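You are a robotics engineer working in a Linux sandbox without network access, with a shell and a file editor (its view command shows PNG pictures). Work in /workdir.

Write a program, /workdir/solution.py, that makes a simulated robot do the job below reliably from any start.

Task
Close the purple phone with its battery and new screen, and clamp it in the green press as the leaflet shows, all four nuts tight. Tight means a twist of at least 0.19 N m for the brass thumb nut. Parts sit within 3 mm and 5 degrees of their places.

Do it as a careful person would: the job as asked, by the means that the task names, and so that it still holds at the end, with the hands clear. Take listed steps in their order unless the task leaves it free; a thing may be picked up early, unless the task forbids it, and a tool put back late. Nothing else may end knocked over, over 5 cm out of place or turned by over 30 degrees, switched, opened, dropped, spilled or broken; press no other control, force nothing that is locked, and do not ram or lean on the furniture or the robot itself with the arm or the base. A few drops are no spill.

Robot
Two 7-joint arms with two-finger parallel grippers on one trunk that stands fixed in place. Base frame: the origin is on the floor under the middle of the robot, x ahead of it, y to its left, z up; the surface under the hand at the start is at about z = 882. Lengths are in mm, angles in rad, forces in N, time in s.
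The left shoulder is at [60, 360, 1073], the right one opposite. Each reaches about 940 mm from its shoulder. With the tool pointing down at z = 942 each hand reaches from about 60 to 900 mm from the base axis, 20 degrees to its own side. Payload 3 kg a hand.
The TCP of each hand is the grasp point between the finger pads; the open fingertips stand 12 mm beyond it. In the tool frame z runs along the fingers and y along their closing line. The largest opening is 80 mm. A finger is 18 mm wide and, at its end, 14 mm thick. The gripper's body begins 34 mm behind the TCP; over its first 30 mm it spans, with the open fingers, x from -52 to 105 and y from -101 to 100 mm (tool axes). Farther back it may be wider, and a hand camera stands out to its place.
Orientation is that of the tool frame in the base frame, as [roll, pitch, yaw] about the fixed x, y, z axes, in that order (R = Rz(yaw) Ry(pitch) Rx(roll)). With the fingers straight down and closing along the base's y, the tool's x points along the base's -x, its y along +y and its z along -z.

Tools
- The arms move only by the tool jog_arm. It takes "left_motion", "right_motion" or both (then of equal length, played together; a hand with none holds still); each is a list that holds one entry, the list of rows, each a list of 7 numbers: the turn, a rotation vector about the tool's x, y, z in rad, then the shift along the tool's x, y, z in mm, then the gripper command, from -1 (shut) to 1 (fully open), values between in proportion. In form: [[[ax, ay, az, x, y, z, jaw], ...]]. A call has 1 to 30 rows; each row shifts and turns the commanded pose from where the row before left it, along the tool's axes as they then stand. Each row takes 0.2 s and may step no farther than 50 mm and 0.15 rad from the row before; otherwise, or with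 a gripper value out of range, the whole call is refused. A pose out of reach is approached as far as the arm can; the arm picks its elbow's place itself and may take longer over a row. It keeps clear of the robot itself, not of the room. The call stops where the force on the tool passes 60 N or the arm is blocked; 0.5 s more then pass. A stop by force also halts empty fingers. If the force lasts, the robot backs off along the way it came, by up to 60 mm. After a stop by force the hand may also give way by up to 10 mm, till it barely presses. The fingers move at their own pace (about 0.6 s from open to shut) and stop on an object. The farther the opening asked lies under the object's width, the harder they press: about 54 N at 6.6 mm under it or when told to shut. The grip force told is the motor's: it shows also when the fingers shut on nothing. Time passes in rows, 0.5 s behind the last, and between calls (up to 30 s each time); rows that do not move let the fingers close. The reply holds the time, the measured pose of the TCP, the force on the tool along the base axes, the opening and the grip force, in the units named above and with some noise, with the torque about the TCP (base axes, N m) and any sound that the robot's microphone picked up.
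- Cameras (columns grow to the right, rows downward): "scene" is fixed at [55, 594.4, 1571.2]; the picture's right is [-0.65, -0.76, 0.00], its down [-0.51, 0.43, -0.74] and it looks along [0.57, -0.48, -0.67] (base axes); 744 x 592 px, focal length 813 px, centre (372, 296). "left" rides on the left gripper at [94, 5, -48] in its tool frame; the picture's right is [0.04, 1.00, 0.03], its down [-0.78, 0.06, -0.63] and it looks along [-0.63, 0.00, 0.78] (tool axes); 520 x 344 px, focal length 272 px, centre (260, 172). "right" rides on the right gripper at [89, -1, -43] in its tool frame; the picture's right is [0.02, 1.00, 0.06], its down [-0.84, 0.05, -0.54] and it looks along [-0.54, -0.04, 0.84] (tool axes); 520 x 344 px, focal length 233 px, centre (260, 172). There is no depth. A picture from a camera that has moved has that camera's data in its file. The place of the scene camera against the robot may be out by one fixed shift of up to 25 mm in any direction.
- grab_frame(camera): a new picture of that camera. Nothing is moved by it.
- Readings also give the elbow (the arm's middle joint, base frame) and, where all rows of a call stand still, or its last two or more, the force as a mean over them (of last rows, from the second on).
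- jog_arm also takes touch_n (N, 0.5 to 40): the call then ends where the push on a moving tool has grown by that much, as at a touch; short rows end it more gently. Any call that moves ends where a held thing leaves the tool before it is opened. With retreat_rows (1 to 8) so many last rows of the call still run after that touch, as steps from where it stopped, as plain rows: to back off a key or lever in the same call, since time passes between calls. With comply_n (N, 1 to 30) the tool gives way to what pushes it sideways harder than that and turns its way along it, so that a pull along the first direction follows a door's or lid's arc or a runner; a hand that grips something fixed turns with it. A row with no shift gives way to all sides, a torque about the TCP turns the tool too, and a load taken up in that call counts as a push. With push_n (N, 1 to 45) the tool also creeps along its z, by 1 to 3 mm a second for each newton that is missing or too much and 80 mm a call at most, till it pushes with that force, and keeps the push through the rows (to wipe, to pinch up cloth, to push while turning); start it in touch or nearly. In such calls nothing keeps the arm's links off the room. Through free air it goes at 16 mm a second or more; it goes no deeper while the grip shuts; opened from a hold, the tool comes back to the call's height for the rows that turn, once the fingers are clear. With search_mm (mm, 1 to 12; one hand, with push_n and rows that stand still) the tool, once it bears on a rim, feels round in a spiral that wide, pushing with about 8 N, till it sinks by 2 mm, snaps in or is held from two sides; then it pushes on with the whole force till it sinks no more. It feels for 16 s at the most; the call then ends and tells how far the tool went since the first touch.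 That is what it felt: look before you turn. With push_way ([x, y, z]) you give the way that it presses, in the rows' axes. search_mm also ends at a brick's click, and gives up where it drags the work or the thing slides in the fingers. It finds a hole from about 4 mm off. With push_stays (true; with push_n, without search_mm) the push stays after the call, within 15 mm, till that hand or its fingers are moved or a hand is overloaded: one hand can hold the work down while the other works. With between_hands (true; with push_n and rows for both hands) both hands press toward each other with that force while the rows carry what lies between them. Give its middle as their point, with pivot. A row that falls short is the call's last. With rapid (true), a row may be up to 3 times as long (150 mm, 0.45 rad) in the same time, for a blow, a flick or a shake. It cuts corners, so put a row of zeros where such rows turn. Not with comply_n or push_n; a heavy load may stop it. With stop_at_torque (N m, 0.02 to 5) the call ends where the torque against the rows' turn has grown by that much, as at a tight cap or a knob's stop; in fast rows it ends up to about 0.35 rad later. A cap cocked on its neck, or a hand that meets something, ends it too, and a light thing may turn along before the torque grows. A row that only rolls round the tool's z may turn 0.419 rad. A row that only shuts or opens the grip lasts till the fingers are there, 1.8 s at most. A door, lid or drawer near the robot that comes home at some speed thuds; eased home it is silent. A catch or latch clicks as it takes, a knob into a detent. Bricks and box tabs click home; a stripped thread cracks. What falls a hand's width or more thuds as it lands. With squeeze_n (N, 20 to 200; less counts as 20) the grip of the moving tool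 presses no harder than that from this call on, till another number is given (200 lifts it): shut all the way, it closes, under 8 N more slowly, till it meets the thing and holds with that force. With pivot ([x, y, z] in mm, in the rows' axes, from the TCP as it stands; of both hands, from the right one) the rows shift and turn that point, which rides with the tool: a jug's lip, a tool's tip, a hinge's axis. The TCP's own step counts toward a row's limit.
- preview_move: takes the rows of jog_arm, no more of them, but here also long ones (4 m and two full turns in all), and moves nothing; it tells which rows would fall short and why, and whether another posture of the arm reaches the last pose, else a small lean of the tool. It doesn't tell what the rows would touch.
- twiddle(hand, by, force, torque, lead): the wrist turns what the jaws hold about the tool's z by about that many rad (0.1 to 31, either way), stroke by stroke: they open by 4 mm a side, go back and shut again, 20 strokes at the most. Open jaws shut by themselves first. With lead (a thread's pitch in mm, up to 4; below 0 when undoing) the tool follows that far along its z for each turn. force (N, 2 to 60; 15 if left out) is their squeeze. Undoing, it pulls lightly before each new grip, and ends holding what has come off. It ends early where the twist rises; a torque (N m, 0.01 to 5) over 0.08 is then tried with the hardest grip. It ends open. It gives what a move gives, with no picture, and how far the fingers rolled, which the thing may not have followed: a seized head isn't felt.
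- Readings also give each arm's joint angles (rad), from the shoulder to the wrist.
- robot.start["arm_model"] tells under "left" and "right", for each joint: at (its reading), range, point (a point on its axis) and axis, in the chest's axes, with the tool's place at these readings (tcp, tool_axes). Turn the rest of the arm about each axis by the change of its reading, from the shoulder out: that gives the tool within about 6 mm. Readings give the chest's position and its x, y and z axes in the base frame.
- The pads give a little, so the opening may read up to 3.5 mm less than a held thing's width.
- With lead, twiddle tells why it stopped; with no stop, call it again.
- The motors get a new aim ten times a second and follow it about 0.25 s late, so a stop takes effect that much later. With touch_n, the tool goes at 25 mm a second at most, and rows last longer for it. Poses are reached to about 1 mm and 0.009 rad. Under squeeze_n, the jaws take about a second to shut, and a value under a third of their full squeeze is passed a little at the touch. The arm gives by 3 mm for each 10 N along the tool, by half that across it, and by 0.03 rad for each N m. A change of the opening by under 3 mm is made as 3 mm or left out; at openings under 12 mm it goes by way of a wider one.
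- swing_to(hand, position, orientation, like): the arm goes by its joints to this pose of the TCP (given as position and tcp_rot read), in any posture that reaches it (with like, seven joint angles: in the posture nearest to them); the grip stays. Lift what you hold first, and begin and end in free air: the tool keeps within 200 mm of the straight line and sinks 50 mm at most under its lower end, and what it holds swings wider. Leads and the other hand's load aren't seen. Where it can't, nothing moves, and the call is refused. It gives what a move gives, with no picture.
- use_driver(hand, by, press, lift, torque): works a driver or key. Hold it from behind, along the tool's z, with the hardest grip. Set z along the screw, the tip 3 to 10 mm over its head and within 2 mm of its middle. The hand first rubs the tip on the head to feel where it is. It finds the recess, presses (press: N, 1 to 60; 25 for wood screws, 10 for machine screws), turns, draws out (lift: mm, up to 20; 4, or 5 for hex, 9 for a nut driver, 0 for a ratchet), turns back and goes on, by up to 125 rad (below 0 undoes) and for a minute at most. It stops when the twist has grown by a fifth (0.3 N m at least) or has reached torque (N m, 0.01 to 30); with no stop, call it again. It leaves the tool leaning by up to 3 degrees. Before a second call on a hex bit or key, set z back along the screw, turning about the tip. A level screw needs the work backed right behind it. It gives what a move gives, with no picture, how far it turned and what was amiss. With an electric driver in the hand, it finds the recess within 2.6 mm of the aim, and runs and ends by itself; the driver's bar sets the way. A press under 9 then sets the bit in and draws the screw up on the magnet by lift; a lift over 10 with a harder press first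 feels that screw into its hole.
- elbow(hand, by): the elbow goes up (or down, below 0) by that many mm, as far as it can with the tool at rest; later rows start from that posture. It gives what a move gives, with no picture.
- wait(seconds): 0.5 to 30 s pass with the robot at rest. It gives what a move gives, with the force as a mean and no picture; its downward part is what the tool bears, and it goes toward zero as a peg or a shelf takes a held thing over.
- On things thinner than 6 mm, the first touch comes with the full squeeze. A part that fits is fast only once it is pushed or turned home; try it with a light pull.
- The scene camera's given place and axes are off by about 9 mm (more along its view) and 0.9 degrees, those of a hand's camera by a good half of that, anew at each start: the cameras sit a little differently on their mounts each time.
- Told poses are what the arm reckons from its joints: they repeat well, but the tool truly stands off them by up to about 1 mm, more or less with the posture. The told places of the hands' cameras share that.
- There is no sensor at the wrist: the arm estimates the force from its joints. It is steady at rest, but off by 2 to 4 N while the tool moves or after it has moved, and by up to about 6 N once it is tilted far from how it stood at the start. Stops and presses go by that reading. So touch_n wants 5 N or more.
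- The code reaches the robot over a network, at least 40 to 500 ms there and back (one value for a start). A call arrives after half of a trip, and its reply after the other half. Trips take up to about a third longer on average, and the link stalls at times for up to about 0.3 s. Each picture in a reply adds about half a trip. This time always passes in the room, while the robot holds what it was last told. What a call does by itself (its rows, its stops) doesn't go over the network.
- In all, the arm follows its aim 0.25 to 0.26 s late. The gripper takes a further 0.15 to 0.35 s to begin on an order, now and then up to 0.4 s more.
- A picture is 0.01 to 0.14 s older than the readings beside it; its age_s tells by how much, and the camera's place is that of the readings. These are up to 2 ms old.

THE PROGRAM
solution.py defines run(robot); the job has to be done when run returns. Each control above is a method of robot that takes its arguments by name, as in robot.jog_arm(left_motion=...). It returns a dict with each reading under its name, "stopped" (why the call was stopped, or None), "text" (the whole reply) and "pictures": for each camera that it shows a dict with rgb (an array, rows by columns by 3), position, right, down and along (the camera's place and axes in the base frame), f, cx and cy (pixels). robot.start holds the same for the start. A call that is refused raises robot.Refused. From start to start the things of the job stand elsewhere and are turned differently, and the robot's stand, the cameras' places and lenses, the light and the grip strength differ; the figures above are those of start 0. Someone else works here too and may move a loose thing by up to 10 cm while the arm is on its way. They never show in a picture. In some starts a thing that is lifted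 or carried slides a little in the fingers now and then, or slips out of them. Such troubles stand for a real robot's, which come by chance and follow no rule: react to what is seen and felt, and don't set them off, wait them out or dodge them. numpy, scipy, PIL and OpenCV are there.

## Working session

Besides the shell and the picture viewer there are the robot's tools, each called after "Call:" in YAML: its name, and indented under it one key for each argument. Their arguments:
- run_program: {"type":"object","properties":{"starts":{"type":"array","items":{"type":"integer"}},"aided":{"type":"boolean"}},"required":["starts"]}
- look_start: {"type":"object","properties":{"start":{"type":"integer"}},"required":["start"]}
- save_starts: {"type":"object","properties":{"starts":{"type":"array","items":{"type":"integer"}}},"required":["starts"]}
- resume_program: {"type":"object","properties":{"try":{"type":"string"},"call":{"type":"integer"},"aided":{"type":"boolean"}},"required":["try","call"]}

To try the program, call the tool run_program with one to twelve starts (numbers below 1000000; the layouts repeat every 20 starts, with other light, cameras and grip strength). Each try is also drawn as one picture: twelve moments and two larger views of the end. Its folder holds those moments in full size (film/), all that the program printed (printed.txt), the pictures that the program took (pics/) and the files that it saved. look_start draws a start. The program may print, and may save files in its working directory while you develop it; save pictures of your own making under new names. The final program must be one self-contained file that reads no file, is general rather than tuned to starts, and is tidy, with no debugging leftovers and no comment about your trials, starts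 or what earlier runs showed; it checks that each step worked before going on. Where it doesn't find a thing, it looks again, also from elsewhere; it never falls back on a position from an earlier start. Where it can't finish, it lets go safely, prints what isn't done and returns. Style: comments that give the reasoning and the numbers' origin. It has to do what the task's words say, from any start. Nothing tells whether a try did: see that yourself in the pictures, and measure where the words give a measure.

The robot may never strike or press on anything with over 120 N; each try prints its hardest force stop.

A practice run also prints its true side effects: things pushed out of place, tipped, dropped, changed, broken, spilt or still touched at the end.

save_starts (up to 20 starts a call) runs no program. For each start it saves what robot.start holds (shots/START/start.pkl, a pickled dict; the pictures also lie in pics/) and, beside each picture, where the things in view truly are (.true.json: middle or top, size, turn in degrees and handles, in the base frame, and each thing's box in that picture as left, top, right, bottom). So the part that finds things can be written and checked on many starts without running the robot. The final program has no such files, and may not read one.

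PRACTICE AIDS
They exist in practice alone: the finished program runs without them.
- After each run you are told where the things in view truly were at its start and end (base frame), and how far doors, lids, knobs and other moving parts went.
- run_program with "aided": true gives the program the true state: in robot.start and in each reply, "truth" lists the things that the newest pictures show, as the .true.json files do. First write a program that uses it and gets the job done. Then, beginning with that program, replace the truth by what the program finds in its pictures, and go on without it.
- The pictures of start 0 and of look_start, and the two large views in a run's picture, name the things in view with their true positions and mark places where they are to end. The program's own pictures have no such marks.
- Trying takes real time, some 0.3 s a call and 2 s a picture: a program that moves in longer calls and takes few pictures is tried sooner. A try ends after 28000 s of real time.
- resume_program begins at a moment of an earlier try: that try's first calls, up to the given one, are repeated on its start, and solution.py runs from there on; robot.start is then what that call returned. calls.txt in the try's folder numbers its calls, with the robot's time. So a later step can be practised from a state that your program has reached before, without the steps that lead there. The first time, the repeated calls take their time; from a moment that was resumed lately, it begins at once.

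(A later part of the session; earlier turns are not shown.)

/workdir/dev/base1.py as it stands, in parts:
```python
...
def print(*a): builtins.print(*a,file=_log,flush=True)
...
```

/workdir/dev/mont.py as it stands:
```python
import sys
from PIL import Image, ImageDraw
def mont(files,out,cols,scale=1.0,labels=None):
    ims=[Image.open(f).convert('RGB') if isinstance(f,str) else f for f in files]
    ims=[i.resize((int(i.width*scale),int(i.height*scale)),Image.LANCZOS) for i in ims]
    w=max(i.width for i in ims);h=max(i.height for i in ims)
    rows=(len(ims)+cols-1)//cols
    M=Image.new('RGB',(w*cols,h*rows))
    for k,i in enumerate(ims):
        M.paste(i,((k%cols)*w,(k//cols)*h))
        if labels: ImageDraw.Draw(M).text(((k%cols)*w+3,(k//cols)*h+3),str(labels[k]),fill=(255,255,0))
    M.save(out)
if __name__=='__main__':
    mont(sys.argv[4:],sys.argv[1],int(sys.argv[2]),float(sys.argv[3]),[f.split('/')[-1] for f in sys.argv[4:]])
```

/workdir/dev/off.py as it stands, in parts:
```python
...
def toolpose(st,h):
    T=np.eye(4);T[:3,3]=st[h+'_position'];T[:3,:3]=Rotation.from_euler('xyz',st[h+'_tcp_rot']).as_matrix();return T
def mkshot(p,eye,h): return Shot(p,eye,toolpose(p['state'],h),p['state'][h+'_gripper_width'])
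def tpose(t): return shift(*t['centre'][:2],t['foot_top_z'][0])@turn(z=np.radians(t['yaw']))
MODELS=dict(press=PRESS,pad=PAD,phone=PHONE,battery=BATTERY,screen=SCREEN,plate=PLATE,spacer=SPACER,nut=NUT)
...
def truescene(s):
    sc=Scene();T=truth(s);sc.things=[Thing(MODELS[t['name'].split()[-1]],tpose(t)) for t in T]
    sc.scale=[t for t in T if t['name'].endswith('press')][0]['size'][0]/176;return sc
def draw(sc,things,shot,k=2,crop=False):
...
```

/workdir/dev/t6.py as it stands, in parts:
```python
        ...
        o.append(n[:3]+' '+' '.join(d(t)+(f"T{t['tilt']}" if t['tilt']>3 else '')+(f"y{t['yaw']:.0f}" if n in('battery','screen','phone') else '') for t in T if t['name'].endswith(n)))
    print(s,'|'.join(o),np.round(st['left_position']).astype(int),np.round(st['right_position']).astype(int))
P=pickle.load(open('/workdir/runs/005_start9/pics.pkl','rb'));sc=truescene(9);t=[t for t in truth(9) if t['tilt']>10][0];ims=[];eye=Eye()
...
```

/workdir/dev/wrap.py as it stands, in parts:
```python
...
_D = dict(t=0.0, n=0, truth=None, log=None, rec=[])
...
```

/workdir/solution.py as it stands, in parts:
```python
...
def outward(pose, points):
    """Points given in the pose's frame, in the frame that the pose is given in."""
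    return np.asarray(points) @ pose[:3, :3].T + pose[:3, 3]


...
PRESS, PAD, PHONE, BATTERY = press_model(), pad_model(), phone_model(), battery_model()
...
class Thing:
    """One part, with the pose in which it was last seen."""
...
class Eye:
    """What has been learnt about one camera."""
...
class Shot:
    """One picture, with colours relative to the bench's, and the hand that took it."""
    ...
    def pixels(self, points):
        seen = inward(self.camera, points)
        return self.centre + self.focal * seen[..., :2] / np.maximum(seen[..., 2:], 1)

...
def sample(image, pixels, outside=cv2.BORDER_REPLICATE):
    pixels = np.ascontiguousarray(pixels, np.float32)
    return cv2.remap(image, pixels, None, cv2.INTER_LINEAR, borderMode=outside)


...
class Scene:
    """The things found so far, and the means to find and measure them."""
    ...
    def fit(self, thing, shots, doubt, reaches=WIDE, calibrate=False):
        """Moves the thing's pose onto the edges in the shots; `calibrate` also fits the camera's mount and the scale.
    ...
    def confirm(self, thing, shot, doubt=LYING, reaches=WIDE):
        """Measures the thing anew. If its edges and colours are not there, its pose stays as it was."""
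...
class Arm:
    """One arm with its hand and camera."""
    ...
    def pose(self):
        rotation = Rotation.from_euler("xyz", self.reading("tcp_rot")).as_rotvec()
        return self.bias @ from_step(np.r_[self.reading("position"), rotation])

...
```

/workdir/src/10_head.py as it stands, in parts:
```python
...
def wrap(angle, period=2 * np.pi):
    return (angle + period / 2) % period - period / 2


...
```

```bash
cd /workdir; grep -v "^\.\|confirm" runs/012_start0/log.txt | cut -c1-170 | head -120
```

```text
21 31   cal 0.83 [1.8 -0.2 5.0 -4.3 -4.2 7.6] 99.79 <476.5 179.1 881.8 h12.8 t0.1>
23 36   felt 0.01 [-0.1 1.6 0.4]
24 38   felt 0.01 [1.1 0.6 4.5]
38 63   cal 0.83 [0.3 -2.7 16.5 3.0 -13.1 -2.3] 99.79 <477.0 179.7 881.9 h13.0 t0.3>
40 68   felt 0.62 [-1.5 -0.1 -0.5]
41 69   felt 0.62 [-2.2 -0.7 2.4]
42 70   bias [0.6 0.5 0.7 1.2 -2.8 2.1]
42 70 back <759.9 118.0 0.0 h8.8 t0.0> 523.00 [-270.6 103.8 881.8]
42 70 survey missing {}
42 70 ADD pad
45 81   gone spacer <703.1 338.6 884.6 h0.0 t0.0> 0.25
45 81   grasp <510.3 -37.3 907.5 h13.2 t0.0> clear 8.31 room 237.43
47 84   lies <510.3 -37.3 894.8 h13.2 t0.1> TRUE 511 -37 895 h13 t0
48 87   short -0.22 [0.3 0.4 0.2 3.7 0.1 -0.4] [-0.5 1.0 -0.1]
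49 89   gripped 58.60 58.88 15.80
52 93   held 0.80 [-0.5 -0.2 0.3 0.9 -2.9 0.3] 58.60 TRUE 477 179 973 h13 t1
52 93   press 0.91 [0.0 0.0 0.0 -0.0 -0.0 0.4]
54 95   held 0.81 [0.3 0.3 -0.1 0.6 -3.6 -1.9] 58.60 TRUE 477 179 920 h13 t1
54 95   press 0.81 [0.1 0.2 0.0 -0.0 0.0 0.5]
54 95   off [0.1 -0.4 -0.3 -6.3 -6.3 -1.0]
55 100   down -0.01 [0.4 -0.2 0.0 0.9 0.7 0.0] [0.0 1.2 -0.7] 58.60
58 103   inspect 0.96 [0.99 1.00] [-0.1 -0.1 0.3 -8.7 9.2 1.5] TRUE 477 180 896 h13 t0
58 103 ADD phone
60 105   grasp <452.7 292.3 907.5 h-3.9 t0.0> clear 11.62 room 241.01
62 108   lies <432.6 293.6 894.4 h-3.9 t0.0> TRUE 433 294 894 h-4 t0
63 112   short -0.71 [0.1 -0.2 0.7 1.3 2.8 -0.6] [0.7 2.0 -0.2]
64 113   gripped 58.80 58.88 21.30
67 117   held 0.89 [0.0 -0.0 0.1 -2.1 -1.2 -3.7] 58.80 TRUE 477 179 973 h12 t1
67 117   press 0.00 [0.1 0.2 0.0 -0.0 0.0 0.5]
69 120   held 0.86 [0.3 -0.2 -0.3 -0.2 0.7 -0.6] 58.80 TRUE 476 180 922 h13 t0
69 120   press 1.00 [0.2 0.2 0.1 -0.0 0.0 -0.2]
69 120   off [0.4 0.6 -0.1 1.9 -0.8 0.2]
70 123   down -0.05 [-0.5 0.1 0.0 5.1 -0.8 0.2] [-1.0 1.4 5.1] 58.80
73 127   inspect 0.94 [0.93 0.81] [0.1 -0.2 0.1 -6.9 2.6 0.6] TRUE 477 180 902 h13 t0
73 127 ADD battery
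76 134   grasp <713.9 -52.4 907.4 h-8.1 t0.0> clear 10.16 room 51.23
78 137   lies <713.8 -52.5 894.3 h171.9 t0.1> TRUE 715 -52 895 h172 t0
79 140   short 0.58 [0.1 0.2 -0.6 5.7 -0.6 -2.4] [-0.5 -0.2 1.3]
80 142   gripped 49.20 49.89 15.80
83 150   held 0.84 [-1.4 -0.0 -0.9 1.0 -3.5 7.7] 49.20 TRUE 487 181 973 h13 t1
83 150   press 0.86 [0.1 0.1 0.0 -0.0 0.0 -0.3]
85 152   held 0.76 [1.8 0.0 -0.8 0.9 -50.5 0.6] 49.20 TRUE 488 182 915 h13 t0
85 152   press 0.82 [0.2 0.3 0.0 -0.0 0.1 -0.9]
85 152   off [0.8 0.3 0.7 0.4 51.5 -1.7]
86 156   down 0.47 [0.5 -0.7 -0.5 -3.7 2.5 -2.3] [-1.4 -1.9 5.5] 49.20
89 159   inspect 0.93 [0.99 0.28] [0.5 -0.3 -0.6 -1.8 64.5 1.5] TRUE 488 182 905 h13 t0
89 159 ADD screen
92 169   grasp <491.2 44.7 905.8 h13.2 t0.1> clear 18.14 room 242.62
94 172   lies <491.0 44.8 894.7 h13.2 t0.2> TRUE 492 45 895 h13 t0
95 175   short 0.05 [-0.3 -0.4 -0.1 2.6 -0.8 1.1] [-0.5 0.5 -0.1]
96 177   gripped 58.10 58.28 16.10
99 181   held 0.92 [0.3 -0.7 0.4 -0.9 -1.3 -0.5] 58.10 TRUE 477 179 975 h13 t0
99 181   press 0.89 [0.2 0.1 0.0 -0.0 0.1 -0.2]
101 183   held 0.74 [1.4 0.4 0.1 0.9 -2.8 1.1] 58.10 TRUE 477 180 921 h13 t0
101 183   press 0.87 [0.1 0.3 0.0 -0.1 0.1 -0.1]
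101 183   off [-1.4 0.4 0.5 1.4 -0.9 0.7]
102 187   down 1.52 [-1.0 -0.6 -1.5 -3.8 -2.9 -1.3] [1.1 0.1 0.8] 58.10
105 190   inspect 0.80 [0.74 1.00] [-0.2 -0.1 -0.6 -4.3 -2.8 1.1] TRUE 477 179 910 h13 t0
105 190 ADD pad
108 197   grasp <723.6 -137.7 907.5 h8.4 t0.1> clear inf room 58.94
110 199   lies <723.5 -137.6 894.6 h8.4 t0.2> TRUE 725 -137 895 h8 t0
111 202   short 0.26 [0.1 0.3 -0.3 1.8 -4.1 0.2] [-0.2 0.6 2.1]
112 204   gripped 58.60 58.88 15.80
115 209   held 0.97 [0.1 -0.0 0.8 0.2 -26.2 2.4] 58.60 TRUE 476 179 972 h13 t1
115 209   press 0.80 [-0.1 -0.1 0.1 -0.1 0.1 -0.3]
117 212   held 0.95 [-0.2 0.0 0.4 -0.1 -5.0 -2.2] 58.60 TRUE 477 179 918 h13 t1
117 212   press 0.91 [-0.2 -0.0 0.1 -0.1 0.1 0.0]
117 212   off [0.4 -0.2 0.2 0.1 -5.9 0.3]
118 215   down 1.87 [-0.2 0.3 -1.9 2.3 -4.9 0.3] [-3.2 -4.0 4.5] 58.60
121 218   inspect 0.99 [0.98 1.00] [0.7 0.4 0.4 -8.8 7.4 -0.3] TRUE 477 180 912 h13 t0
121 218 ADD pressure plate
124 225   grasp <692.5 106.9 917.4 h-42.5 t0.0> clear 35.17 room 15.08
126 229   lies <692.4 106.7 894.7 h137.4 t0.1> TRUE 693 108 895 h137 t0
127 232   short 0.28 [-0.2 -0.4 -0.3 -5.9 0.8 3.6] [0.6 1.2 -0.1]
128 234   gripped 19.90 19.76 54.30
131 238   held 0.82 [-0.4 0.3 -0.3 -4.7 -3.2 -5.6] 19.90 TRUE 477 178 974 h-167 t0
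131 238   press 0.00 [-0.2 -0.0 0.1 -0.1 0.1 0.0]
133 240   held 0.80 [0.3 0.2 0.2 -1.5 0.2 0.8] 19.90 TRUE 477 179 946 h-167 t0
133 240   press 0.00 [-0.2 -0.0 0.1 -0.1 0.1 0.0]
133 240   off [0.3 0.1 -0.1 0.6 -0.5 -3.2]
134 245   down 0.36 [-0.5 -0.2 -0.4 2.8 0.5 -3.2] [-0.8 1.5 1.5] 19.90
137 249   inspect 0.97 [0.88 0.76] [-0.4 -0.1 0.1 5.3 -0.2 4.1] TRUE 477 179 918 h-167 t0
137 249 ADD spacer
139 252   grasp <644.0 334.7 899.4 h10.0 t0.0> clear 8.71 room 61.16
141 255   lies <643.6 334.8 887.4 h0.0 t0.0> TRUE 644 336 887 h97 t0
142 259   short -0.69 [-0.5 0.0 0.7 -3.6 1.9 -0.1] [0.1 1.5 -0.2]
143 261   gripped 19.20 19.96 16.60
146 266   held 0.68 [-0.1 -0.1 -0.1 -0.1 -0.7 -0.0] 19.20 TRUE 397 205 973 h100 t0
146 266   press 0.66 [0.1 0.3 0.1 -0.1 0.1 0.3]
148 269   held 0.68 [-0.1 0.0 -0.1 -0.0 -0.2 0.0] 19.20 TRUE 398 205 946 h100 t0
148 269   press 0.61 [0.2 0.4 0.1 -0.1 0.1 0.5]
148 269   off [0.1 0.2 0.2 1.6 0.5 -4.0]
149 273   down 0.21 [0.0 -0.2 -0.2 -2.4 -2.5 -2.0] [-1.9 1.4 5.2] 19.20
152 277   inspect 0.88 [0.75 0.81] [0.6 -0.2 -0.2 -12.2 10.2 0.0] TRUE 398 205 926 h100 t0
152 277 ADD spacer
154 281   grasp <728.3 265.2 899.3 h-10.0 t0.0> clear 7.61 room -12.69
156 284   lies <727.7 265.1 887.2 h0.0 t0.0> TRUE 728 266 887 h44 t0
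157 287   short 0.57 [0.2 0.5 -0.6 -2.6 -0.1 4.1] [1.3 0.4 -0.2]
158 289   gripped 19.00 19.96 16.00
161 294   held 0.88 [-0.1 0.8 0.2 -0.8 -10.2 0.0] 19.00 TRUE 557 155 975 h68 t0
161 294   press 0.72 [0.2 0.2 0.1 -0.1 0.1 -0.2]
163 297   held 0.82 [-0.8 -0.4 0.2 0.3 11.5 -0.0] 18.70 TRUE 557 154 946 h67 t1
163 297   press 0.59 [0.2 0.1 0.1 -0.1 0.1 -1.6]
163 297   off [0.1 -0.2 -0.5 -0.0 11.6 2.9]
164 300   down 0.50 [-0.3 0.1 -0.5 -1.0 3.6 3.9] [-0.3 1.4 4.6] 18.70
167 305   inspect 0.73 [0.77 0.78] [0.7 -0.8 0.2 1.4 -1.3 0.0] TRUE 557 153 926 h67 t0
167 305 ADD spacer
169 308   grasp <707.4 299.6 899.2 h10.0 t0.0> clear 1.14 room 8.37
171 310   lies <706.9 299.6 887.0 h0.0 t0.0> TRUE 707 301 887 h24 t0
172 314   short 0.16 [-0.1 -0.6 -0.2 3.6 -2.1 1.9] [1.0 2.3 0.0]
173 316   gripped 18.70 19.96 16.00
176 321   held 0.70 [-0.1 -0.7 0.5 0.6 -8.4 0.0] 18.70 TRUE 417 120 974 h28 t0
176 321   press 0.83 [0.1 0.2 0.1 -0.1 0.1 -1.3]
178 323   held 0.70 [-0.1 -0.0 0.0 0.1 -1.4 -0.0] 18.70 TRUE 416 121 947 h27 t0
178 323   press 0.89 [0.1 0.2 0.1 -0.1 0.1 -1.4]
178 323   off [0.0 -0.4 -0.6 -2.4 -4.4 1.2]
179 327   down 0.15 [-0.6 -0.6 -0.2 -0.2 -0.4 3.2] [-0.3 0.4 3.8] 18.70
182 330   inspect 0.76 [0.70 0.79] [0.3 -0.5 -0.5 2.5 0.5 0.0] TRUE 416 121 926 h35 t0
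182 330 ADD spacer
184 334   grasp <701.2 338.3 900.1 h10.0 t0.0> clear 14.99 room 8.81
```

```bash
cd /workdir && grep -v "^\.\|confirm\|short\|off \|lies\|gripped" runs/012_start0/log.txt | cut -c1-150 | sed -n '/ADD nut/,$p' | head -105; grep -v " go " runs/012_start18/log.txt | tail -12 | cut -c1-200; ls -l --time-style=full-iso runs/012_start0/{solution.py,log.txt}
```

```text
197 356 ADD nut
199 359   grasp <611.3 215.1 901.9 h-150.0 t0.0> clear 10.55 room 49.33
207 381   held 0.81 [0.6 -0.5 -0.2 0.4 8.2 -0.0] 27.60 TRUE 397 205 974 h-21 t0
207 381   press 0.80 [0.1 0.1 0.1 -0.1 0.1 -1.1]
209 383   held 0.96 [0.7 0.2 -0.6 -0.0 -7.0 -0.0] 27.60 TRUE 398 205 946 h-20 t1
209 383   press 0.80 [-0.0 0.2 0.1 -0.1 0.1 -1.0]
210 385   down 0.44 [-0.1 -0.0 -0.4 -2.3 2.2 -4.1] [-1.8 2.0 4.6] 27.60
211 390   first 5.32 <396.8 204.8 956.0 h126.6 t0.2> [0.3 5.1 5.9] TRUE 397 205 940 h38 t0
212 391   pull 0.10 [2.7 2.6 -5.4]
217 401   stroke 4.30 <397.5 204.6 955.6 h-7.3 t0.2> [1.3 -0.3 -1.5] -0.06 25.70 True TRUE 397 205 940 h15 t0
236 443   inspect 0.88 [0.98 1.00] [-0.6 0.8 1.4 -2.0 5.3 -0.0] TRUE 397 205 937 h92 t0
236 443 ADD nut
238 450   grasp <677.5 233.9 901.7 h10.0 t0.0> clear 6.93 room 45.78
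245 463   held 0.89 [1.5 0.0 0.2 0.2 -7.7 -0.0] 25.70 TRUE 556 154 974 h5 t1
245 463   press 0.77 [0.1 0.1 0.1 -0.1 0.1 -1.3]
247 465   held 0.93 [-0.3 0.0 0.1 0.3 -6.9 -0.0] 25.70 TRUE 556 151 947 h5 t0
247 465   press 0.76 [0.1 0.1 0.1 -0.1 0.1 -1.8]
248 468   down 0.35 [-0.4 -0.4 -0.4 -3.7 -0.4 3.7] [-0.3 1.0 -0.4] 25.70
249 472   first 5.19 <555.8 152.7 955.7 h136.1 t0.8> [-0.9 0.8 2.6] TRUE 557 153 940 h69 t0
250 474   pull 0.00 [0.2 0.3 -6.2]
274 529   inspect 0.81 [0.86 1.00] [0.3 0.9 1.4 -6.4 18.4 0.0] TRUE 557 153 936 h-71 t0
274 529 ADD nut
277 538   grasp <599.0 338.5 901.8 h10.0 t0.0> clear 37.59 room 102.50
284 550   held 0.86 [0.8 -0.8 0.1 0.8 17.8 -0.0] 25.70 TRUE 417 121 975 h130 t0
284 550   press 0.88 [0.2 -0.1 0.1 -0.1 0.1 -0.3]
286 552   held 0.75 [0.4 0.1 0.1 -0.4 -18.7 0.0] 25.70 TRUE 417 121 946 h130 t0
286 552   press 0.88 [0.1 -0.0 0.1 -0.1 0.1 -0.6]
287 555   down 1.23 [-0.1 -0.3 -1.2 -2.1 -3.9 2.2] [0.0 1.0 -0.6] 25.70
288 559   first 5.23 <416.2 120.6 956.8 h123.0 t0.2> [-0.9 1.8 2.1] TRUE 417 121 940 h-169 t0
289 561   pull 0.00 [0.3 0.1 -7.3]
317 624   inspect 0.88 [0.97 1.00] [-1.5 -0.9 2.5 -1.1 -0.4 -0.0] TRUE 417 121 936 h62 t0
317 624 ADD nut
319 628   grasp <671.5 285.2 901.8 h10.0 t0.0> clear 12.12 room 44.04
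326 643   held 0.79 [1.1 -0.3 0.4 0.4 6.2 -0.0] 27.60 TRUE 538 236 975 h-95 t1
326 643   press 0.64 [0.2 -0.1 0.1 -0.1 0.1 -1.2]
328 646   held 0.90 [0.3 -0.2 -0.3 -0.3 -2.5 0.0] 27.60 TRUE 537 235 947 h-95 t1
328 646   press 0.60 [0.1 -0.0 0.1 -0.1 0.1 -0.7]
329 648   down -0.45 [-0.6 0.1 0.4 2.7 -1.9 -1.5] [-1.1 3.0 4.7] 25.70
330 653   first 5.04 <537.4 235.8 954.2 h152.8 t0.3> [-2.4 4.2 7.0] TRUE 538 237 940 h-5 t0
331 654   pull 0.00 [5.4 2.9 -7.6]
355 713   inspect 0.83 [0.99 1.00] [-1.1 1.0 1.6 -1.8 -5.5 0.0] TRUE 538 237 936 h140 t0
355 713 ROUND
360 734   turn 4.10 False <397.5 204.5 950.4 h175.3 t0.1> [-0.2 0.2 -3.0] -0.01 25.40 TRUE 398 205 936 h-162 t0
362 738   twist 0.11 TRUE 398 205 936 h-167 t0
366 753   turn 3.84 False <396.9 204.9 950.5 h173.1 t0.2> [-2.6 4.1 -0.3] 0.02 26.90 TRUE 398 205 935 h-43 t0
368 758   twist -0.09 TRUE 398 205 935 h-47 t0
372 773   turn 2.90 True <396.8 203.6 951.0 h-103.4 t0.3> [0.7 -0.2 -1.0] -0.10 25.40 TRUE 398 205 935 h145 t0
374 776   twist 0.02 TRUE 398 205 935 h141 t0
376 782   turn 1.52 False <396.3 205.1 950.7 h158.8 t0.4> [-2.9 4.5 0.9] -0.14 25.40 TRUE 398 205 934 h47 t0
378 785   twist 0.02 TRUE 398 205 934 h42 t0
382 799   turn 4.09 False <397.7 204.7 950.1 h172.2 t0.2> [3.9 3.5 -0.7] 0.18 25.40 TRUE 398 205 933 h150 t0
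384 802   twist 0.24 TRUE 398 205 933 h145 t0
388 810   turn 0.04 True <396.5 203.8 951.0 h74.6 t0.2> [-0.1 1.3 -0.9] -0.16 25.40 TRUE 397 205 933 h142 t0
390 813   twist 0.29 TRUE 397 205 933 h139 t0
392 817   turn 0.16 True <396.3 204.0 950.9 h59.7 t0.2> [-0.4 1.4 -1.3] -0.05 25.40 TRUE 397 205 933 h127 t0
394 820   twist 0.24 TRUE 397 205 933 h124 t0
396 823   turn 0.08 True <396.3 204.3 951.0 h50.3 t0.2> [0.1 2.0 -0.6] -0.14 25.40 TRUE 397 205 933 h118 t0
398 826   twist 0.32 TRUE 397 205 933 h115 t0
402 836   turn 0.89 True <555.8 152.4 951.7 h19.1 t0.7> [0.0 0.6 -0.9] -0.03 27.10 TRUE 556 153 936 h-120 t0
404 839   twist 0.15 TRUE 556 153 936 h-124 t0
406 842   turn 0.17 True <555.9 152.4 951.6 h5.2 t0.8> [-0.6 1.9 -0.1] 0.00 27.10 TRUE 556 153 936 h-137 t0
408 846   twist 0.15 TRUE 556 153 936 h-141 t0
410 852   turn 1.21 True <555.8 152.6 951.7 h-73.6 t0.7> [2.7 1.9 -0.4] 0.06 25.40 TRUE 556 153 936 h175 t0
412 855   twist 0.24 TRUE 556 153 936 h171 t0
414 860   turn 0.59 True <556.1 152.7 951.7 h-116.6 t0.7> [0.3 2.8 -1.5] 0.24 25.40 TRUE 556 153 936 h133 t0
416 863   twist 0.33 TRUE 556 153 936 h129 t0
418 866   turn 0.10 True <556.4 153.2 951.5 h-128.1 t0.4> [1.7 2.4 -0.7] 0.26 25.40 TRUE 556 153 936 h120 t0
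420 869   twist 0.38 TRUE 556 153 936 h117 t0
425 889   turn 4.08 False <414.9 121.0 951.6 h135.3 t0.1> [-2.7 4.6 -1.6] -0.01 25.40 TRUE 416 121 935 h158 t0
427 893   twist 0.03 TRUE 416 121 935 h154 t0
431 908   turn 3.65 False <415.6 120.5 951.9 h134.1 t0.2> [-0.2 1.3 -0.6] 0.09 25.40 TRUE 416 121 935 h-67 t0
433 912   twist 0.08 TRUE 416 121 934 h-72 t0
437 923   turn 1.50 True <415.6 120.5 952.1 h-84.9 t0.2> [0.6 2.4 -1.0] 0.03 25.40 TRUE 416 121 934 h-152 t0
439 926   twist 0.17 TRUE 416 121 934 h-156 t0
441 930   turn 0.46 True <415.5 120.5 951.9 h-120.3 t0.4> [0.3 0.9 0.0] 0.15 25.90 TRUE 416 121 934 h176 t0
443 934   twist 0.48 TRUE 416 121 934 h176 t0
447 953   turn 4.39 False <537.6 235.9 949.1 h166.5 t0.1> [2.7 3.4 -0.5] -0.07 26.90 TRUE 538 236 935 h-111 t0
449 956   twist -0.02 TRUE 538 236 935 h-116 t0
453 967   turn 1.71 True <538.0 235.6 949.4 h-32.5 t0.1> [1.6 2.5 -0.8] -0.10 25.40 TRUE 538 236 935 h170 t0
455 970   twist 0.25 TRUE 538 236 935 h167 t0
457 973   turn 0.06 True <538.0 235.5 949.4 h-39.9 t0.1> [-0.6 1.2 -1.1] -0.15 25.40 TRUE 538 236 935 h163 t0
459 976   twist 0.25 TRUE 538 236 935 h160 t0
461 984   turn 2.52 False <538.0 235.9 949.2 h169.7 t0.2> [0.0 -0.2 -1.0] -0.04 25.40 TRUE 538 236 935 h147 t0
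463 987   twist 0.33 TRUE 538 236 935 h144 t0
467 995   turn 0.06 True <537.7 235.5 948.7 h70.4 t0.2> [1.0 2.7 -1.3] 0.11 25.90 TRUE 538 236 935 h142 t0
469 999   twist 0.30 TRUE 538 236 935 h140 t0
471 1002   turn 0.07 True <537.8 235.8 948.7 h60.7 t0.4> [0.6 2.0 -1.0] 0.12 26.90 TRUE 538 236 935 h140 t0
473 1005   twist 0.24 TRUE 538 236 935 h139 t0
475 1010   turn 0.44 True <538.0 235.8 949.2 h23.5 t0.2> [0.9 0.8 -1.4] 0.30 25.70 TRUE 538 236 935 h138 t0
477 1013   twist 0.42 TRUE 538 236 935 h135 t0
477 1013 ROUND
481 1027   turn 2.93 True <396.5 204.8 952.0 h-143.3 t0.3> [-0.5 3.1 -0.6] 0.06 27.10 TRUE 398 205 933 h119 t0
483 1030   twist 0.25 TRUE 398 205 933 h119 t0
485 1035   turn 0.74 False <396.3 205.5 951.8 h166.4 t0.3> [0.8 4.5 -1.0] 0.20 27.10 TRUE 398 205 933 h118 t0
487 1039   twist 0.18 TRUE 398 205 933 h118 t0
491 1048   turn 0.34 True <396.5 204.7 951.8 h49.7 t0.5> [0.2 0.6 -0.7] 0.05 25.40 TRUE 398 205 933 h118 t0
493 1051   twist 0.45 TRUE 398 205 933 h118 t0
497 1059   turn 0.29 True <556.9 152.5 951.6 h28.1 t0.2> [-0.4 0.0 -0.2] 0.32 25.40 TRUE 557 152 936 h98 t0
499 1062   twist 0.20 TRUE 557 152 935 h93 t0
501 1065   turn 0.18 True <556.8 152.0 951.5 h11.7 t0.1> [0.7 1.0 -1.0] -0.06 25.40 TRUE 557 152 935 h79 t0
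503 1068   twist 0.23 TRUE 557 152 935 h76 t0
505 1072   turn 0.04 True <557.0 151.9 951.5 h5.3 t0.0> [0.0 1.0 -0.7] -0.07 25.40 TRUE 557 152 935 h73 t0
507 1075   twist 0.25 TRUE 557 152 935 h70 t0
509 1078   turn 0.07 True <557.1 151.8 951.5 h-3.2 t0.1> [-1.1 2.2 -1.3] 0.19 25.70 TRUE 557 152 935 h66 t0
511 1081   twist 0.32 TRUE 557 152 935 h63 t0
.45 63   confirm phone False 0.08 0.64 0.76 <385.4 -49.2 895.3 h-133.5 t0.0>
.45 63   confirm phone False 0.27 0.55 0.00 <346.2 -91.4 894.6 h46.3 t0.0>
.45 63   confirm phone False 0.05 0.55 0.59 <341.9 201.0 898.6 h40.7 t0.0>
45 63   grasp <377.6 70.3 908.8 h12.8 t0.0> clear 15.52 room 249.86
46 64 TROUBLE the left arm did not get where it was sent (it fell short)
48 66 ADD pad
49 69 TROUBLE the left arm did not get where it was sent (it fell short)
51 71 ADD pad
52 73 TROUBLE the left arm did not get where it was sent (it fell short)
54 75 ADD pad
55 76 TROUBLE the left arm did not get where it was sent (it fell short)
57 78 END cpu 5.62
-rw-r--r-- 1 agent agent 44357 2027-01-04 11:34:38.728654132 +0000 runs/012_start0/log.txt
-rw-r--r-- 1 agent agent 59108 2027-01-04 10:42:32.312919075 +0000 runs/012_start0/solution.py
```

```bash
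cd /workdir/dev && cat >> off.py <<'E'
def load(run):
    f=open(glob.glob(f'/workdir/runs/{run}')[0]+'/rec.pkl','rb');R=[]
    while 1:
        try:R.append(pickle.load(f))
        except EOFError:break
    for r in R:
        for p in (r[2].get('pictures') or {}).values(): p['rgb']=cv2.imdecode(np.frombuffer(p['rgb'],np.uint8),1)
    return R
E
cat > nuts.py <<'E'
from off import *
import matplotlib
R=load(sys.argv[1]);end=[t for t in R[-1][2]['truth'] if t['name'].endswith('nut')]
E
python - <<'E'
from off import *
R=load('012_start0');end=[t for t in R[-1][2]['truth'] if t['name'].endswith('nut')]
print([ (t['name'],t['foot_top_z'],t['tilt']) for t in R[-1][2]['truth'] if 'yaw' in t and np.hypot(t['centre'][0]-477,t['centre'][1]-179)<100])
print(end[0])
for e in end:
    tot=0;last=None;out=[];pq=None
    for i,(n,k,r) in enumerate(R):
        if n!='jog_arm':continue
        q=r['left_joint angles'][6];dq=0 if pq is None else q-pq;pq=q
        c=[t for t in r['truth'] if t['name'].endswith('nut') and np.linalg.norm(np.subtract(t['centre'],e['centre']))<8]
        if not c: continue
        t=c[0];at=np.linalg.norm(np.subtract(r['left_position'],t['centre']))<14;grip=at and r['left_gripper_width']<30
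        if last is not None:
            ex=np.degrees(dq)*.6 if grip else 0;tot+=ex+wrap(t['yaw']-last-ex,360)
        last=t['yaw']
        if grip and R[i+1][0]=='jog_arm' and R[i+1][2]['left_gripper_width']>30: out.append('%d:%.0f/%d/%.2f'%(i,-tot,t['foot_top_z'][0]-900,r['left_ft_torque'][2]-R[i+1][2]['left_ft_torque'][2]))
    print(e['centre'],' '.join(out),'END',-tot)
print(R[574][2]['text'][-600:])
E
```

```text
[('green screen press', [882.0, 942.0], 0), ('red press pad', [896.0, 902.0], 0), ('open purple phone', [901.0, 911.0], 1), ('pouch battery', [905.0, 909.0], 1), ('replacement screen', [909.0, 913.0], 1), ('red press pad', [912.0, 919.0], 1), ('pressure plate', [917.0, 954.0], 1), ('nylon spacer', [926.0, 935.0], 1), ('nylon spacer', [926.0, 934.0], 1), ('nylon spacer', [927.0, 935.0], 1), ('nylon spacer', [925.0, 934.0], 1), ('brass thumb nut', [935.0, 949.0], 0), ('brass thumb nut', [935.0, 949.0], 0), ('brass thumb nut', [934.0, 948.0], 0), ('brass thumb nut', [933.0, 948.0], 1)]
{'name': 'brass thumb nut', 'centre': [538.0, 236.0, 942.0], 'size': [28.0, 28.0, 14.0], 'yaw': 102.0, 'tilt': 0, 'foot_top_z': [935.0, 949.0]}
[538.0, 236.0, 942.0] 332:289/40/0.01 336:560/39/0.05 340:829/39/0.00 344:1099/38/0.02 348:1369/37/0.03 352:1584/36/-0.02 448:1840/35/-0.02 454:1917/35/0.25 458:1924/35/0.25 462:1940/35/0.33 468:1944/35/0.30 472:1945/35/0.24 476:1949/35/0.42 541:1949/35/0.25 545:1969/35/0.34 549:1977/35/0.23 555:1979/35/0.36 589:1982/35/0.42 END 1982.0
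[557.0, 152.0, 942.0] 251:297/40/-0.15 255:528/40/-0.16 259:754/39/-0.01 263:1021/38/0.02 267:1249/37/-0.09 271:1517/36/-0.03 403:1570/36/0.15 407:1587/36/0.15 411:1635/36/0.24 415:1677/36/0.33 419:1689/36/0.38 498:1713/35/0.20 502:1729/35/0.23 506:1736/35/0.25 510:1743/35/0.32 514:1748/35/0.30 520:1752/35/0.34 524:1754/35/0.26 528:1760/35/0.20 573:1768/35/0.28 577:1771/35/0.39 END 1772.0
[416.0, 122.0, 941.0] 290:299/40/0.00 294:530/40/-0.10 298:755/39/-0.01 302:980/38/0.01 306:1205/37/-0.02 310:1431/36/0.04 314:1509/36/-0.02 426:1776/35/0.03 432:2002/35/0.08 438:2086/34/0.17 442:2114/34/0.48 535:2114/34/0.45 583:2115/34/0.59 END 2114.0
[398.0, 206.0, 940.0] 213:-0/40/0.00 217:23/40/0.03 221:295/39/0.02 225:526/39/0.02 229:794/38/-0.01 233:1026/37/0.02 361:1285/36/0.11 367:1525/35/-0.09 373:1697/35/0.02 377:1795/34/0.02 383:2052/33/0.24 389:2059/33/0.29 393:2073/33/0.24 397:2083/33/0.32 482:2080/33/0.25 486:2080/33/0.18 492:2080/33/0.45 561:2077/33/0.23 566:2077/33/0.43 END 2077.0
: [-0.944, 0.712, 1.433, 2.182, -0.852, 1.037, -0.557]
left_elbow: [251.9, 485.9, 1305.0]
right_position: [400.5, -170.2, 1182.4]
right_tcp_rot: [-3.14, 0.005, -3.137]
right_ft_force: [-0.2, -0.8, -0.6]
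right_mean force: [-0.15, -0.78, -0.67]
right_ft_torque: [0.02, 0.09, 0.08]
right_gripper_width: 66.7
right_finger_force: 0.0
right_joint angles: [0.136, -0.569, 0.297, 2.313, 0.157, 1.377, 0.353]
right_elbow: [-45.9, -349.9, 1382.1]
left joints allow a turn about the tool's z of: [3.316, -2.967]
chest position: [-0.1, 0.2, 1073.1]
chest axes: [[1.0, 0.0, 0.0], [0.0, 1.0, 0.0], [0.0, 0.0, 1.0]]
```

View /workdir/runs/012_start0/end.png

```text
The path /workdir/runs/012_start0/end.png does not exist. Please provide a valid path.
```

```bash
cd /workdir/dev && ls ../runs/012_start0 ../runs/012_start0/film; rm -f ../tmp/b.png; python - <<'E'
from off import *
R=load('012_start0');P=[(i,r[2]) for i,r in enumerate(R) if r[0]=='grab_frame']
ims=[Image.fromarray(list(r['pictures'].values())[0]['rgb']).rotate(180) for i,r in P if i in(85,89,101,209,355) or i>580]
mont(ims,'/workdir/tmp/b.png',3,1)
for i in(211,217,359,360,361,372):
    r=R[i][2];print(i,len(R[i][1]['left_motion'][0]),round(r['time']-R[i-1][2].get('time',0),1),r['left_joint angles'][6],r['left_ft_force'],r['left_ft_torque'],r['left_finger_force'],[l for l in r['text'].split('\n') if 'allow' in l],r['stopped'])
print([k for k in R[574][2]])
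E
```

```text
../runs/012_start0:
calls.txt
film
film.png
log.txt
pics
printed.txt
rec.pkl
solution.py

../runs/012_start0/film:
00_0s.png
01_38s.png
02_90s.png
03_131s.png
04_210s.png
05_291s.png
06_453s.png
07_628s.png
08_775s.png
09_908s.png
10_1123s.png
11_1277s.png
211 18 4.5 -2.819 [0.3, 5.1, 5.9] [-0.29, 0.1, 0.0] 17.4 ["left joints allow a turn about the tool's z of: [0.873, -5.585]"] None
217 11 1.4 0.745 [1.3, -0.3, -1.5] [-0.27, 0.01, -0.06] 16.0 ["left joints allow a turn about the tool's z of: [4.887, -1.571]"] stopped in row 2 (left hand): the torque grew by the amount asked; the commanded pose is now the measured one
359 1 2.9 1.304 [-0.4, 1.5, -1.6] [-0.22, -0.09, 0.02] 32.2 ["left joints allow a turn about the tool's z of: [5.411, -1.222]"] None
360 30 7.7 -2.8 [-0.2, 0.2, -3.0] [-0.19, -0.24, -0.01] 32.5 ["left joints allow a turn about the tool's z of: [1.571, -5.585]"] None
361 3 1.6 -2.871 [0.1, -0.6, -4.5] [-0.08, -0.16, -0.01] 32.2 ["left joints allow a turn about the tool's z of: [0.873, -5.76]"] None
372 30 8.4 -1.456 [0.7, -0.2, -1.0] [-0.2, 0.04, -0.1] 31.8 ["left joints allow a turn about the tool's z of: [2.967, -4.189]"] stopped in row 22 (left hand): the torque grew by the amount asked; the commanded pose is now the measured one
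['stopped', 'text', 'time', 'left_position', 'left_tcp_rot', 'left_ft_force', 'left_mean force', 'left_ft_torque', 'left_gripper_width', 'left_finger_force', 'left_joint angles', 'left_elbow', 'right_position', 'right_tcp_rot', 'right_ft_force', 'right_mean force', 'right_ft_torque', 'right_gripper_width', 'right_finger_force', 'right_joint angles', 'right_elbow', "left joints allow a turn about the tool's z of", 'chest position', 'chest axes', 'truth', 'pictures']
```

View /workdir/tmp/b.png

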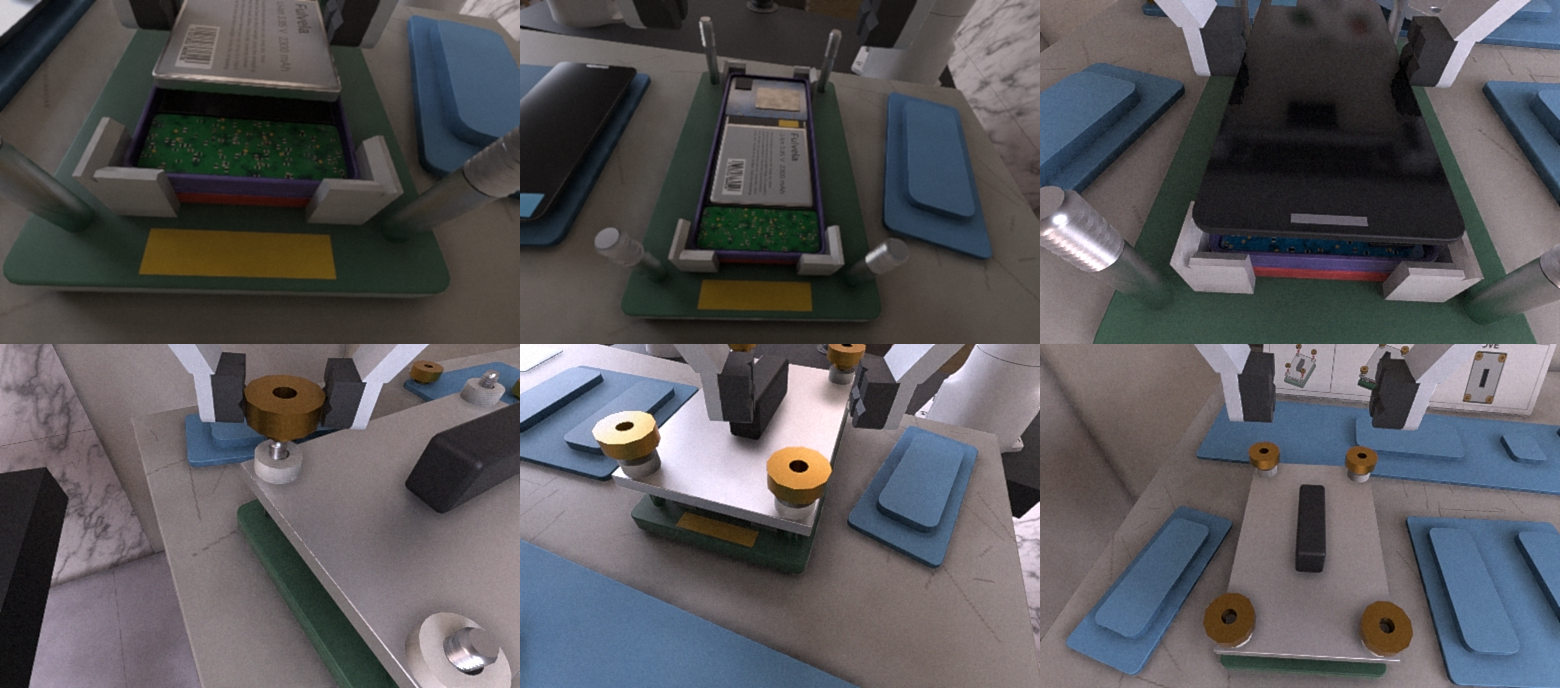

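```bash
cd /workdir/dev && cat > replay.py <<'E'
"""replays a run with its own solution.py and stores a snapshot before and after every fit"""
import sys,os,pickle,glob,numpy as np,cv2
def snapshots(run):
    d=glob.glob(f'/workdir/runs/{run}')[0];out='/workdir/tmp/snap_'+os.path.basename(d)+'.pkl'
    if os.path.exists(out): return pickle.load(open(out,'rb'))
    if os.path.exists(d+'/snap.pkl'):
        f=open(d+'/snap.pkl','rb');S=[]
        while 1:
            try:S.append(pickle.load(f))
            except EOFError:return S
    from off import load
    R=load(run);src=open(d+'/solution.py').read().split('# ======== development')[0];G={'note':lambda *a,**k:None};exec(src,G);S=[];N=[0]
    class Fake:
        start=R[0][2];Refused=KeyError
        def __getattr__(s,n):
            def f(**k): N[0]+=1;assert R[N[0]][0]==n;return R[N[0]][2]
            return f
    look=G['Arm'].look
    def lk(s): sh=look(s);sh.n=N[0];return sh
    G['Arm'].look=lk;fit=G['Scene'].fit
    def ft(s,th,shots,doubt,*a,**k):
        e=dict(n=N[0],who=sys._getframe(1).f_code.co_name,name=th.model.name,before=th.pose,doubt=doubt,a=a,k=k,scale=s.scale,bench=s.bench,back=s.back,things=[(t.model.name,t.pose,t.loose) for t in s.things if t is not th],shots=[(x.n,x.told,x.tool,x.opening,x.eye.error,x.eye.grey) for x in shots])
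        e['share']=q=fit(s,th,shots,doubt,*a,**k);e['after']=th.pose;S.append(e);return q
    G['Scene'].fit=ft;G['run'](Fake());pickle.dump(S,open(out,'wb'));return S
E
cat >> off.py <<'E'
from replay import snapshots
def restore(R,e,after=False):
    sc=Scene();sc.scale,sc.bench,sc.back=e['scale'],e['bench'],e['back']
    for n,p,l in e['things']: t=Thing(MODELS[n.split()[-1]],p);t.loose=l;sc.things.append(t)
    th=Thing(MODELS[e['name'].split()[-1]],e['after' if after else 'before']);sc.things.append(th);eye=Eye();shots=[]
    for n,told,tool,op,err,grey in e['shots']:
        eye.error,eye.grey=err,grey;sh=Shot(list(R[n][2]['pictures'].values())[0],eye,tool,op);sh.told=told;shots.append(sh)
    return sc,th,shots
def ortho(sh,pose,L,W,z,k=6):
    g=np.stack(np.meshgrid(np.arange(-L/2,L/2,1/k),np.arange(W/2,-W/2,-1/k),[z]),-1)[:,:,0]
    return Image.fromarray(np.clip(sample(sh.rgb,sh.pixels(outward(pose,g)))*150,0,255).astype(np.uint8))
K=np.array([1,1,1,1e3,1e3,1e3])
E
cat >> wrap.py <<'E'
import sys as _sys
_look, _fit = Arm.look, Scene.fit
def _lk(s):
    sh = _look(s); sh.n = _D["n"]; return sh
def _ft(s, th, shots, doubt, *a, **k):
    e = dict(n=_D["n"], who=_sys._getframe(1).f_code.co_name, name=th.model.name, before=th.pose, doubt=doubt, a=a, k=k, scale=s.scale, bench=s.bench, back=s.back, things=[(t.model.name, t.pose, t.loose) for t in s.things if t is not th], shots=[(x.n, x.told, x.tool, x.opening, x.eye.error, x.eye.grey) for x in shots])
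    e["share"] = q = _fit(s, th, shots, doubt, *a, **k); e["after"] = th.pose
    if "snap" not in _D: _D["snap"] = open("snap.pkl", "wb")
    _pk.dump(e, _D["snap"]); _D["snap"].flush(); return q
Arm.look, Scene.fit = _lk, _ft
E
cat > t10.py <<'E'
from off import *
R=load('012_start0');S=snapshots('012_start0');ims=[]
for e in S:
    if e['name'] in('battery','screen') and e['who']=='measure_held':
        sc,th,shots=restore(R,e,True);im=draw(sc,[th],shots[0],3,True);im.thumbnail((740,500));ims.append(im)
mont(ims,'/workdir/tmp/b.png',2,1)
ims=[];lab=[]
for s in range(40):
    st=pickle.load(open(f'/workdir/shots/{s}/start.pkl','rb'));sc=truescene(s);th=[t for t in sc.things if t.model is BATTERY][0];sh=Shot(st['pictures']['right'],Eye(),toolpose(st,'right'),80)
    if sc.confirm(th,sh) and len(ims)<24: ims.append(ortho(sh,th.pose@np.diag([sc.scale]*3+[1]),70,58,4,2.5));lab.append(s)
mont(ims,'/workdir/tmp/a.png',8,1,lab)
E
rm -f ../tmp/[ab].png; python t10.py
```

```text
(no output)
```

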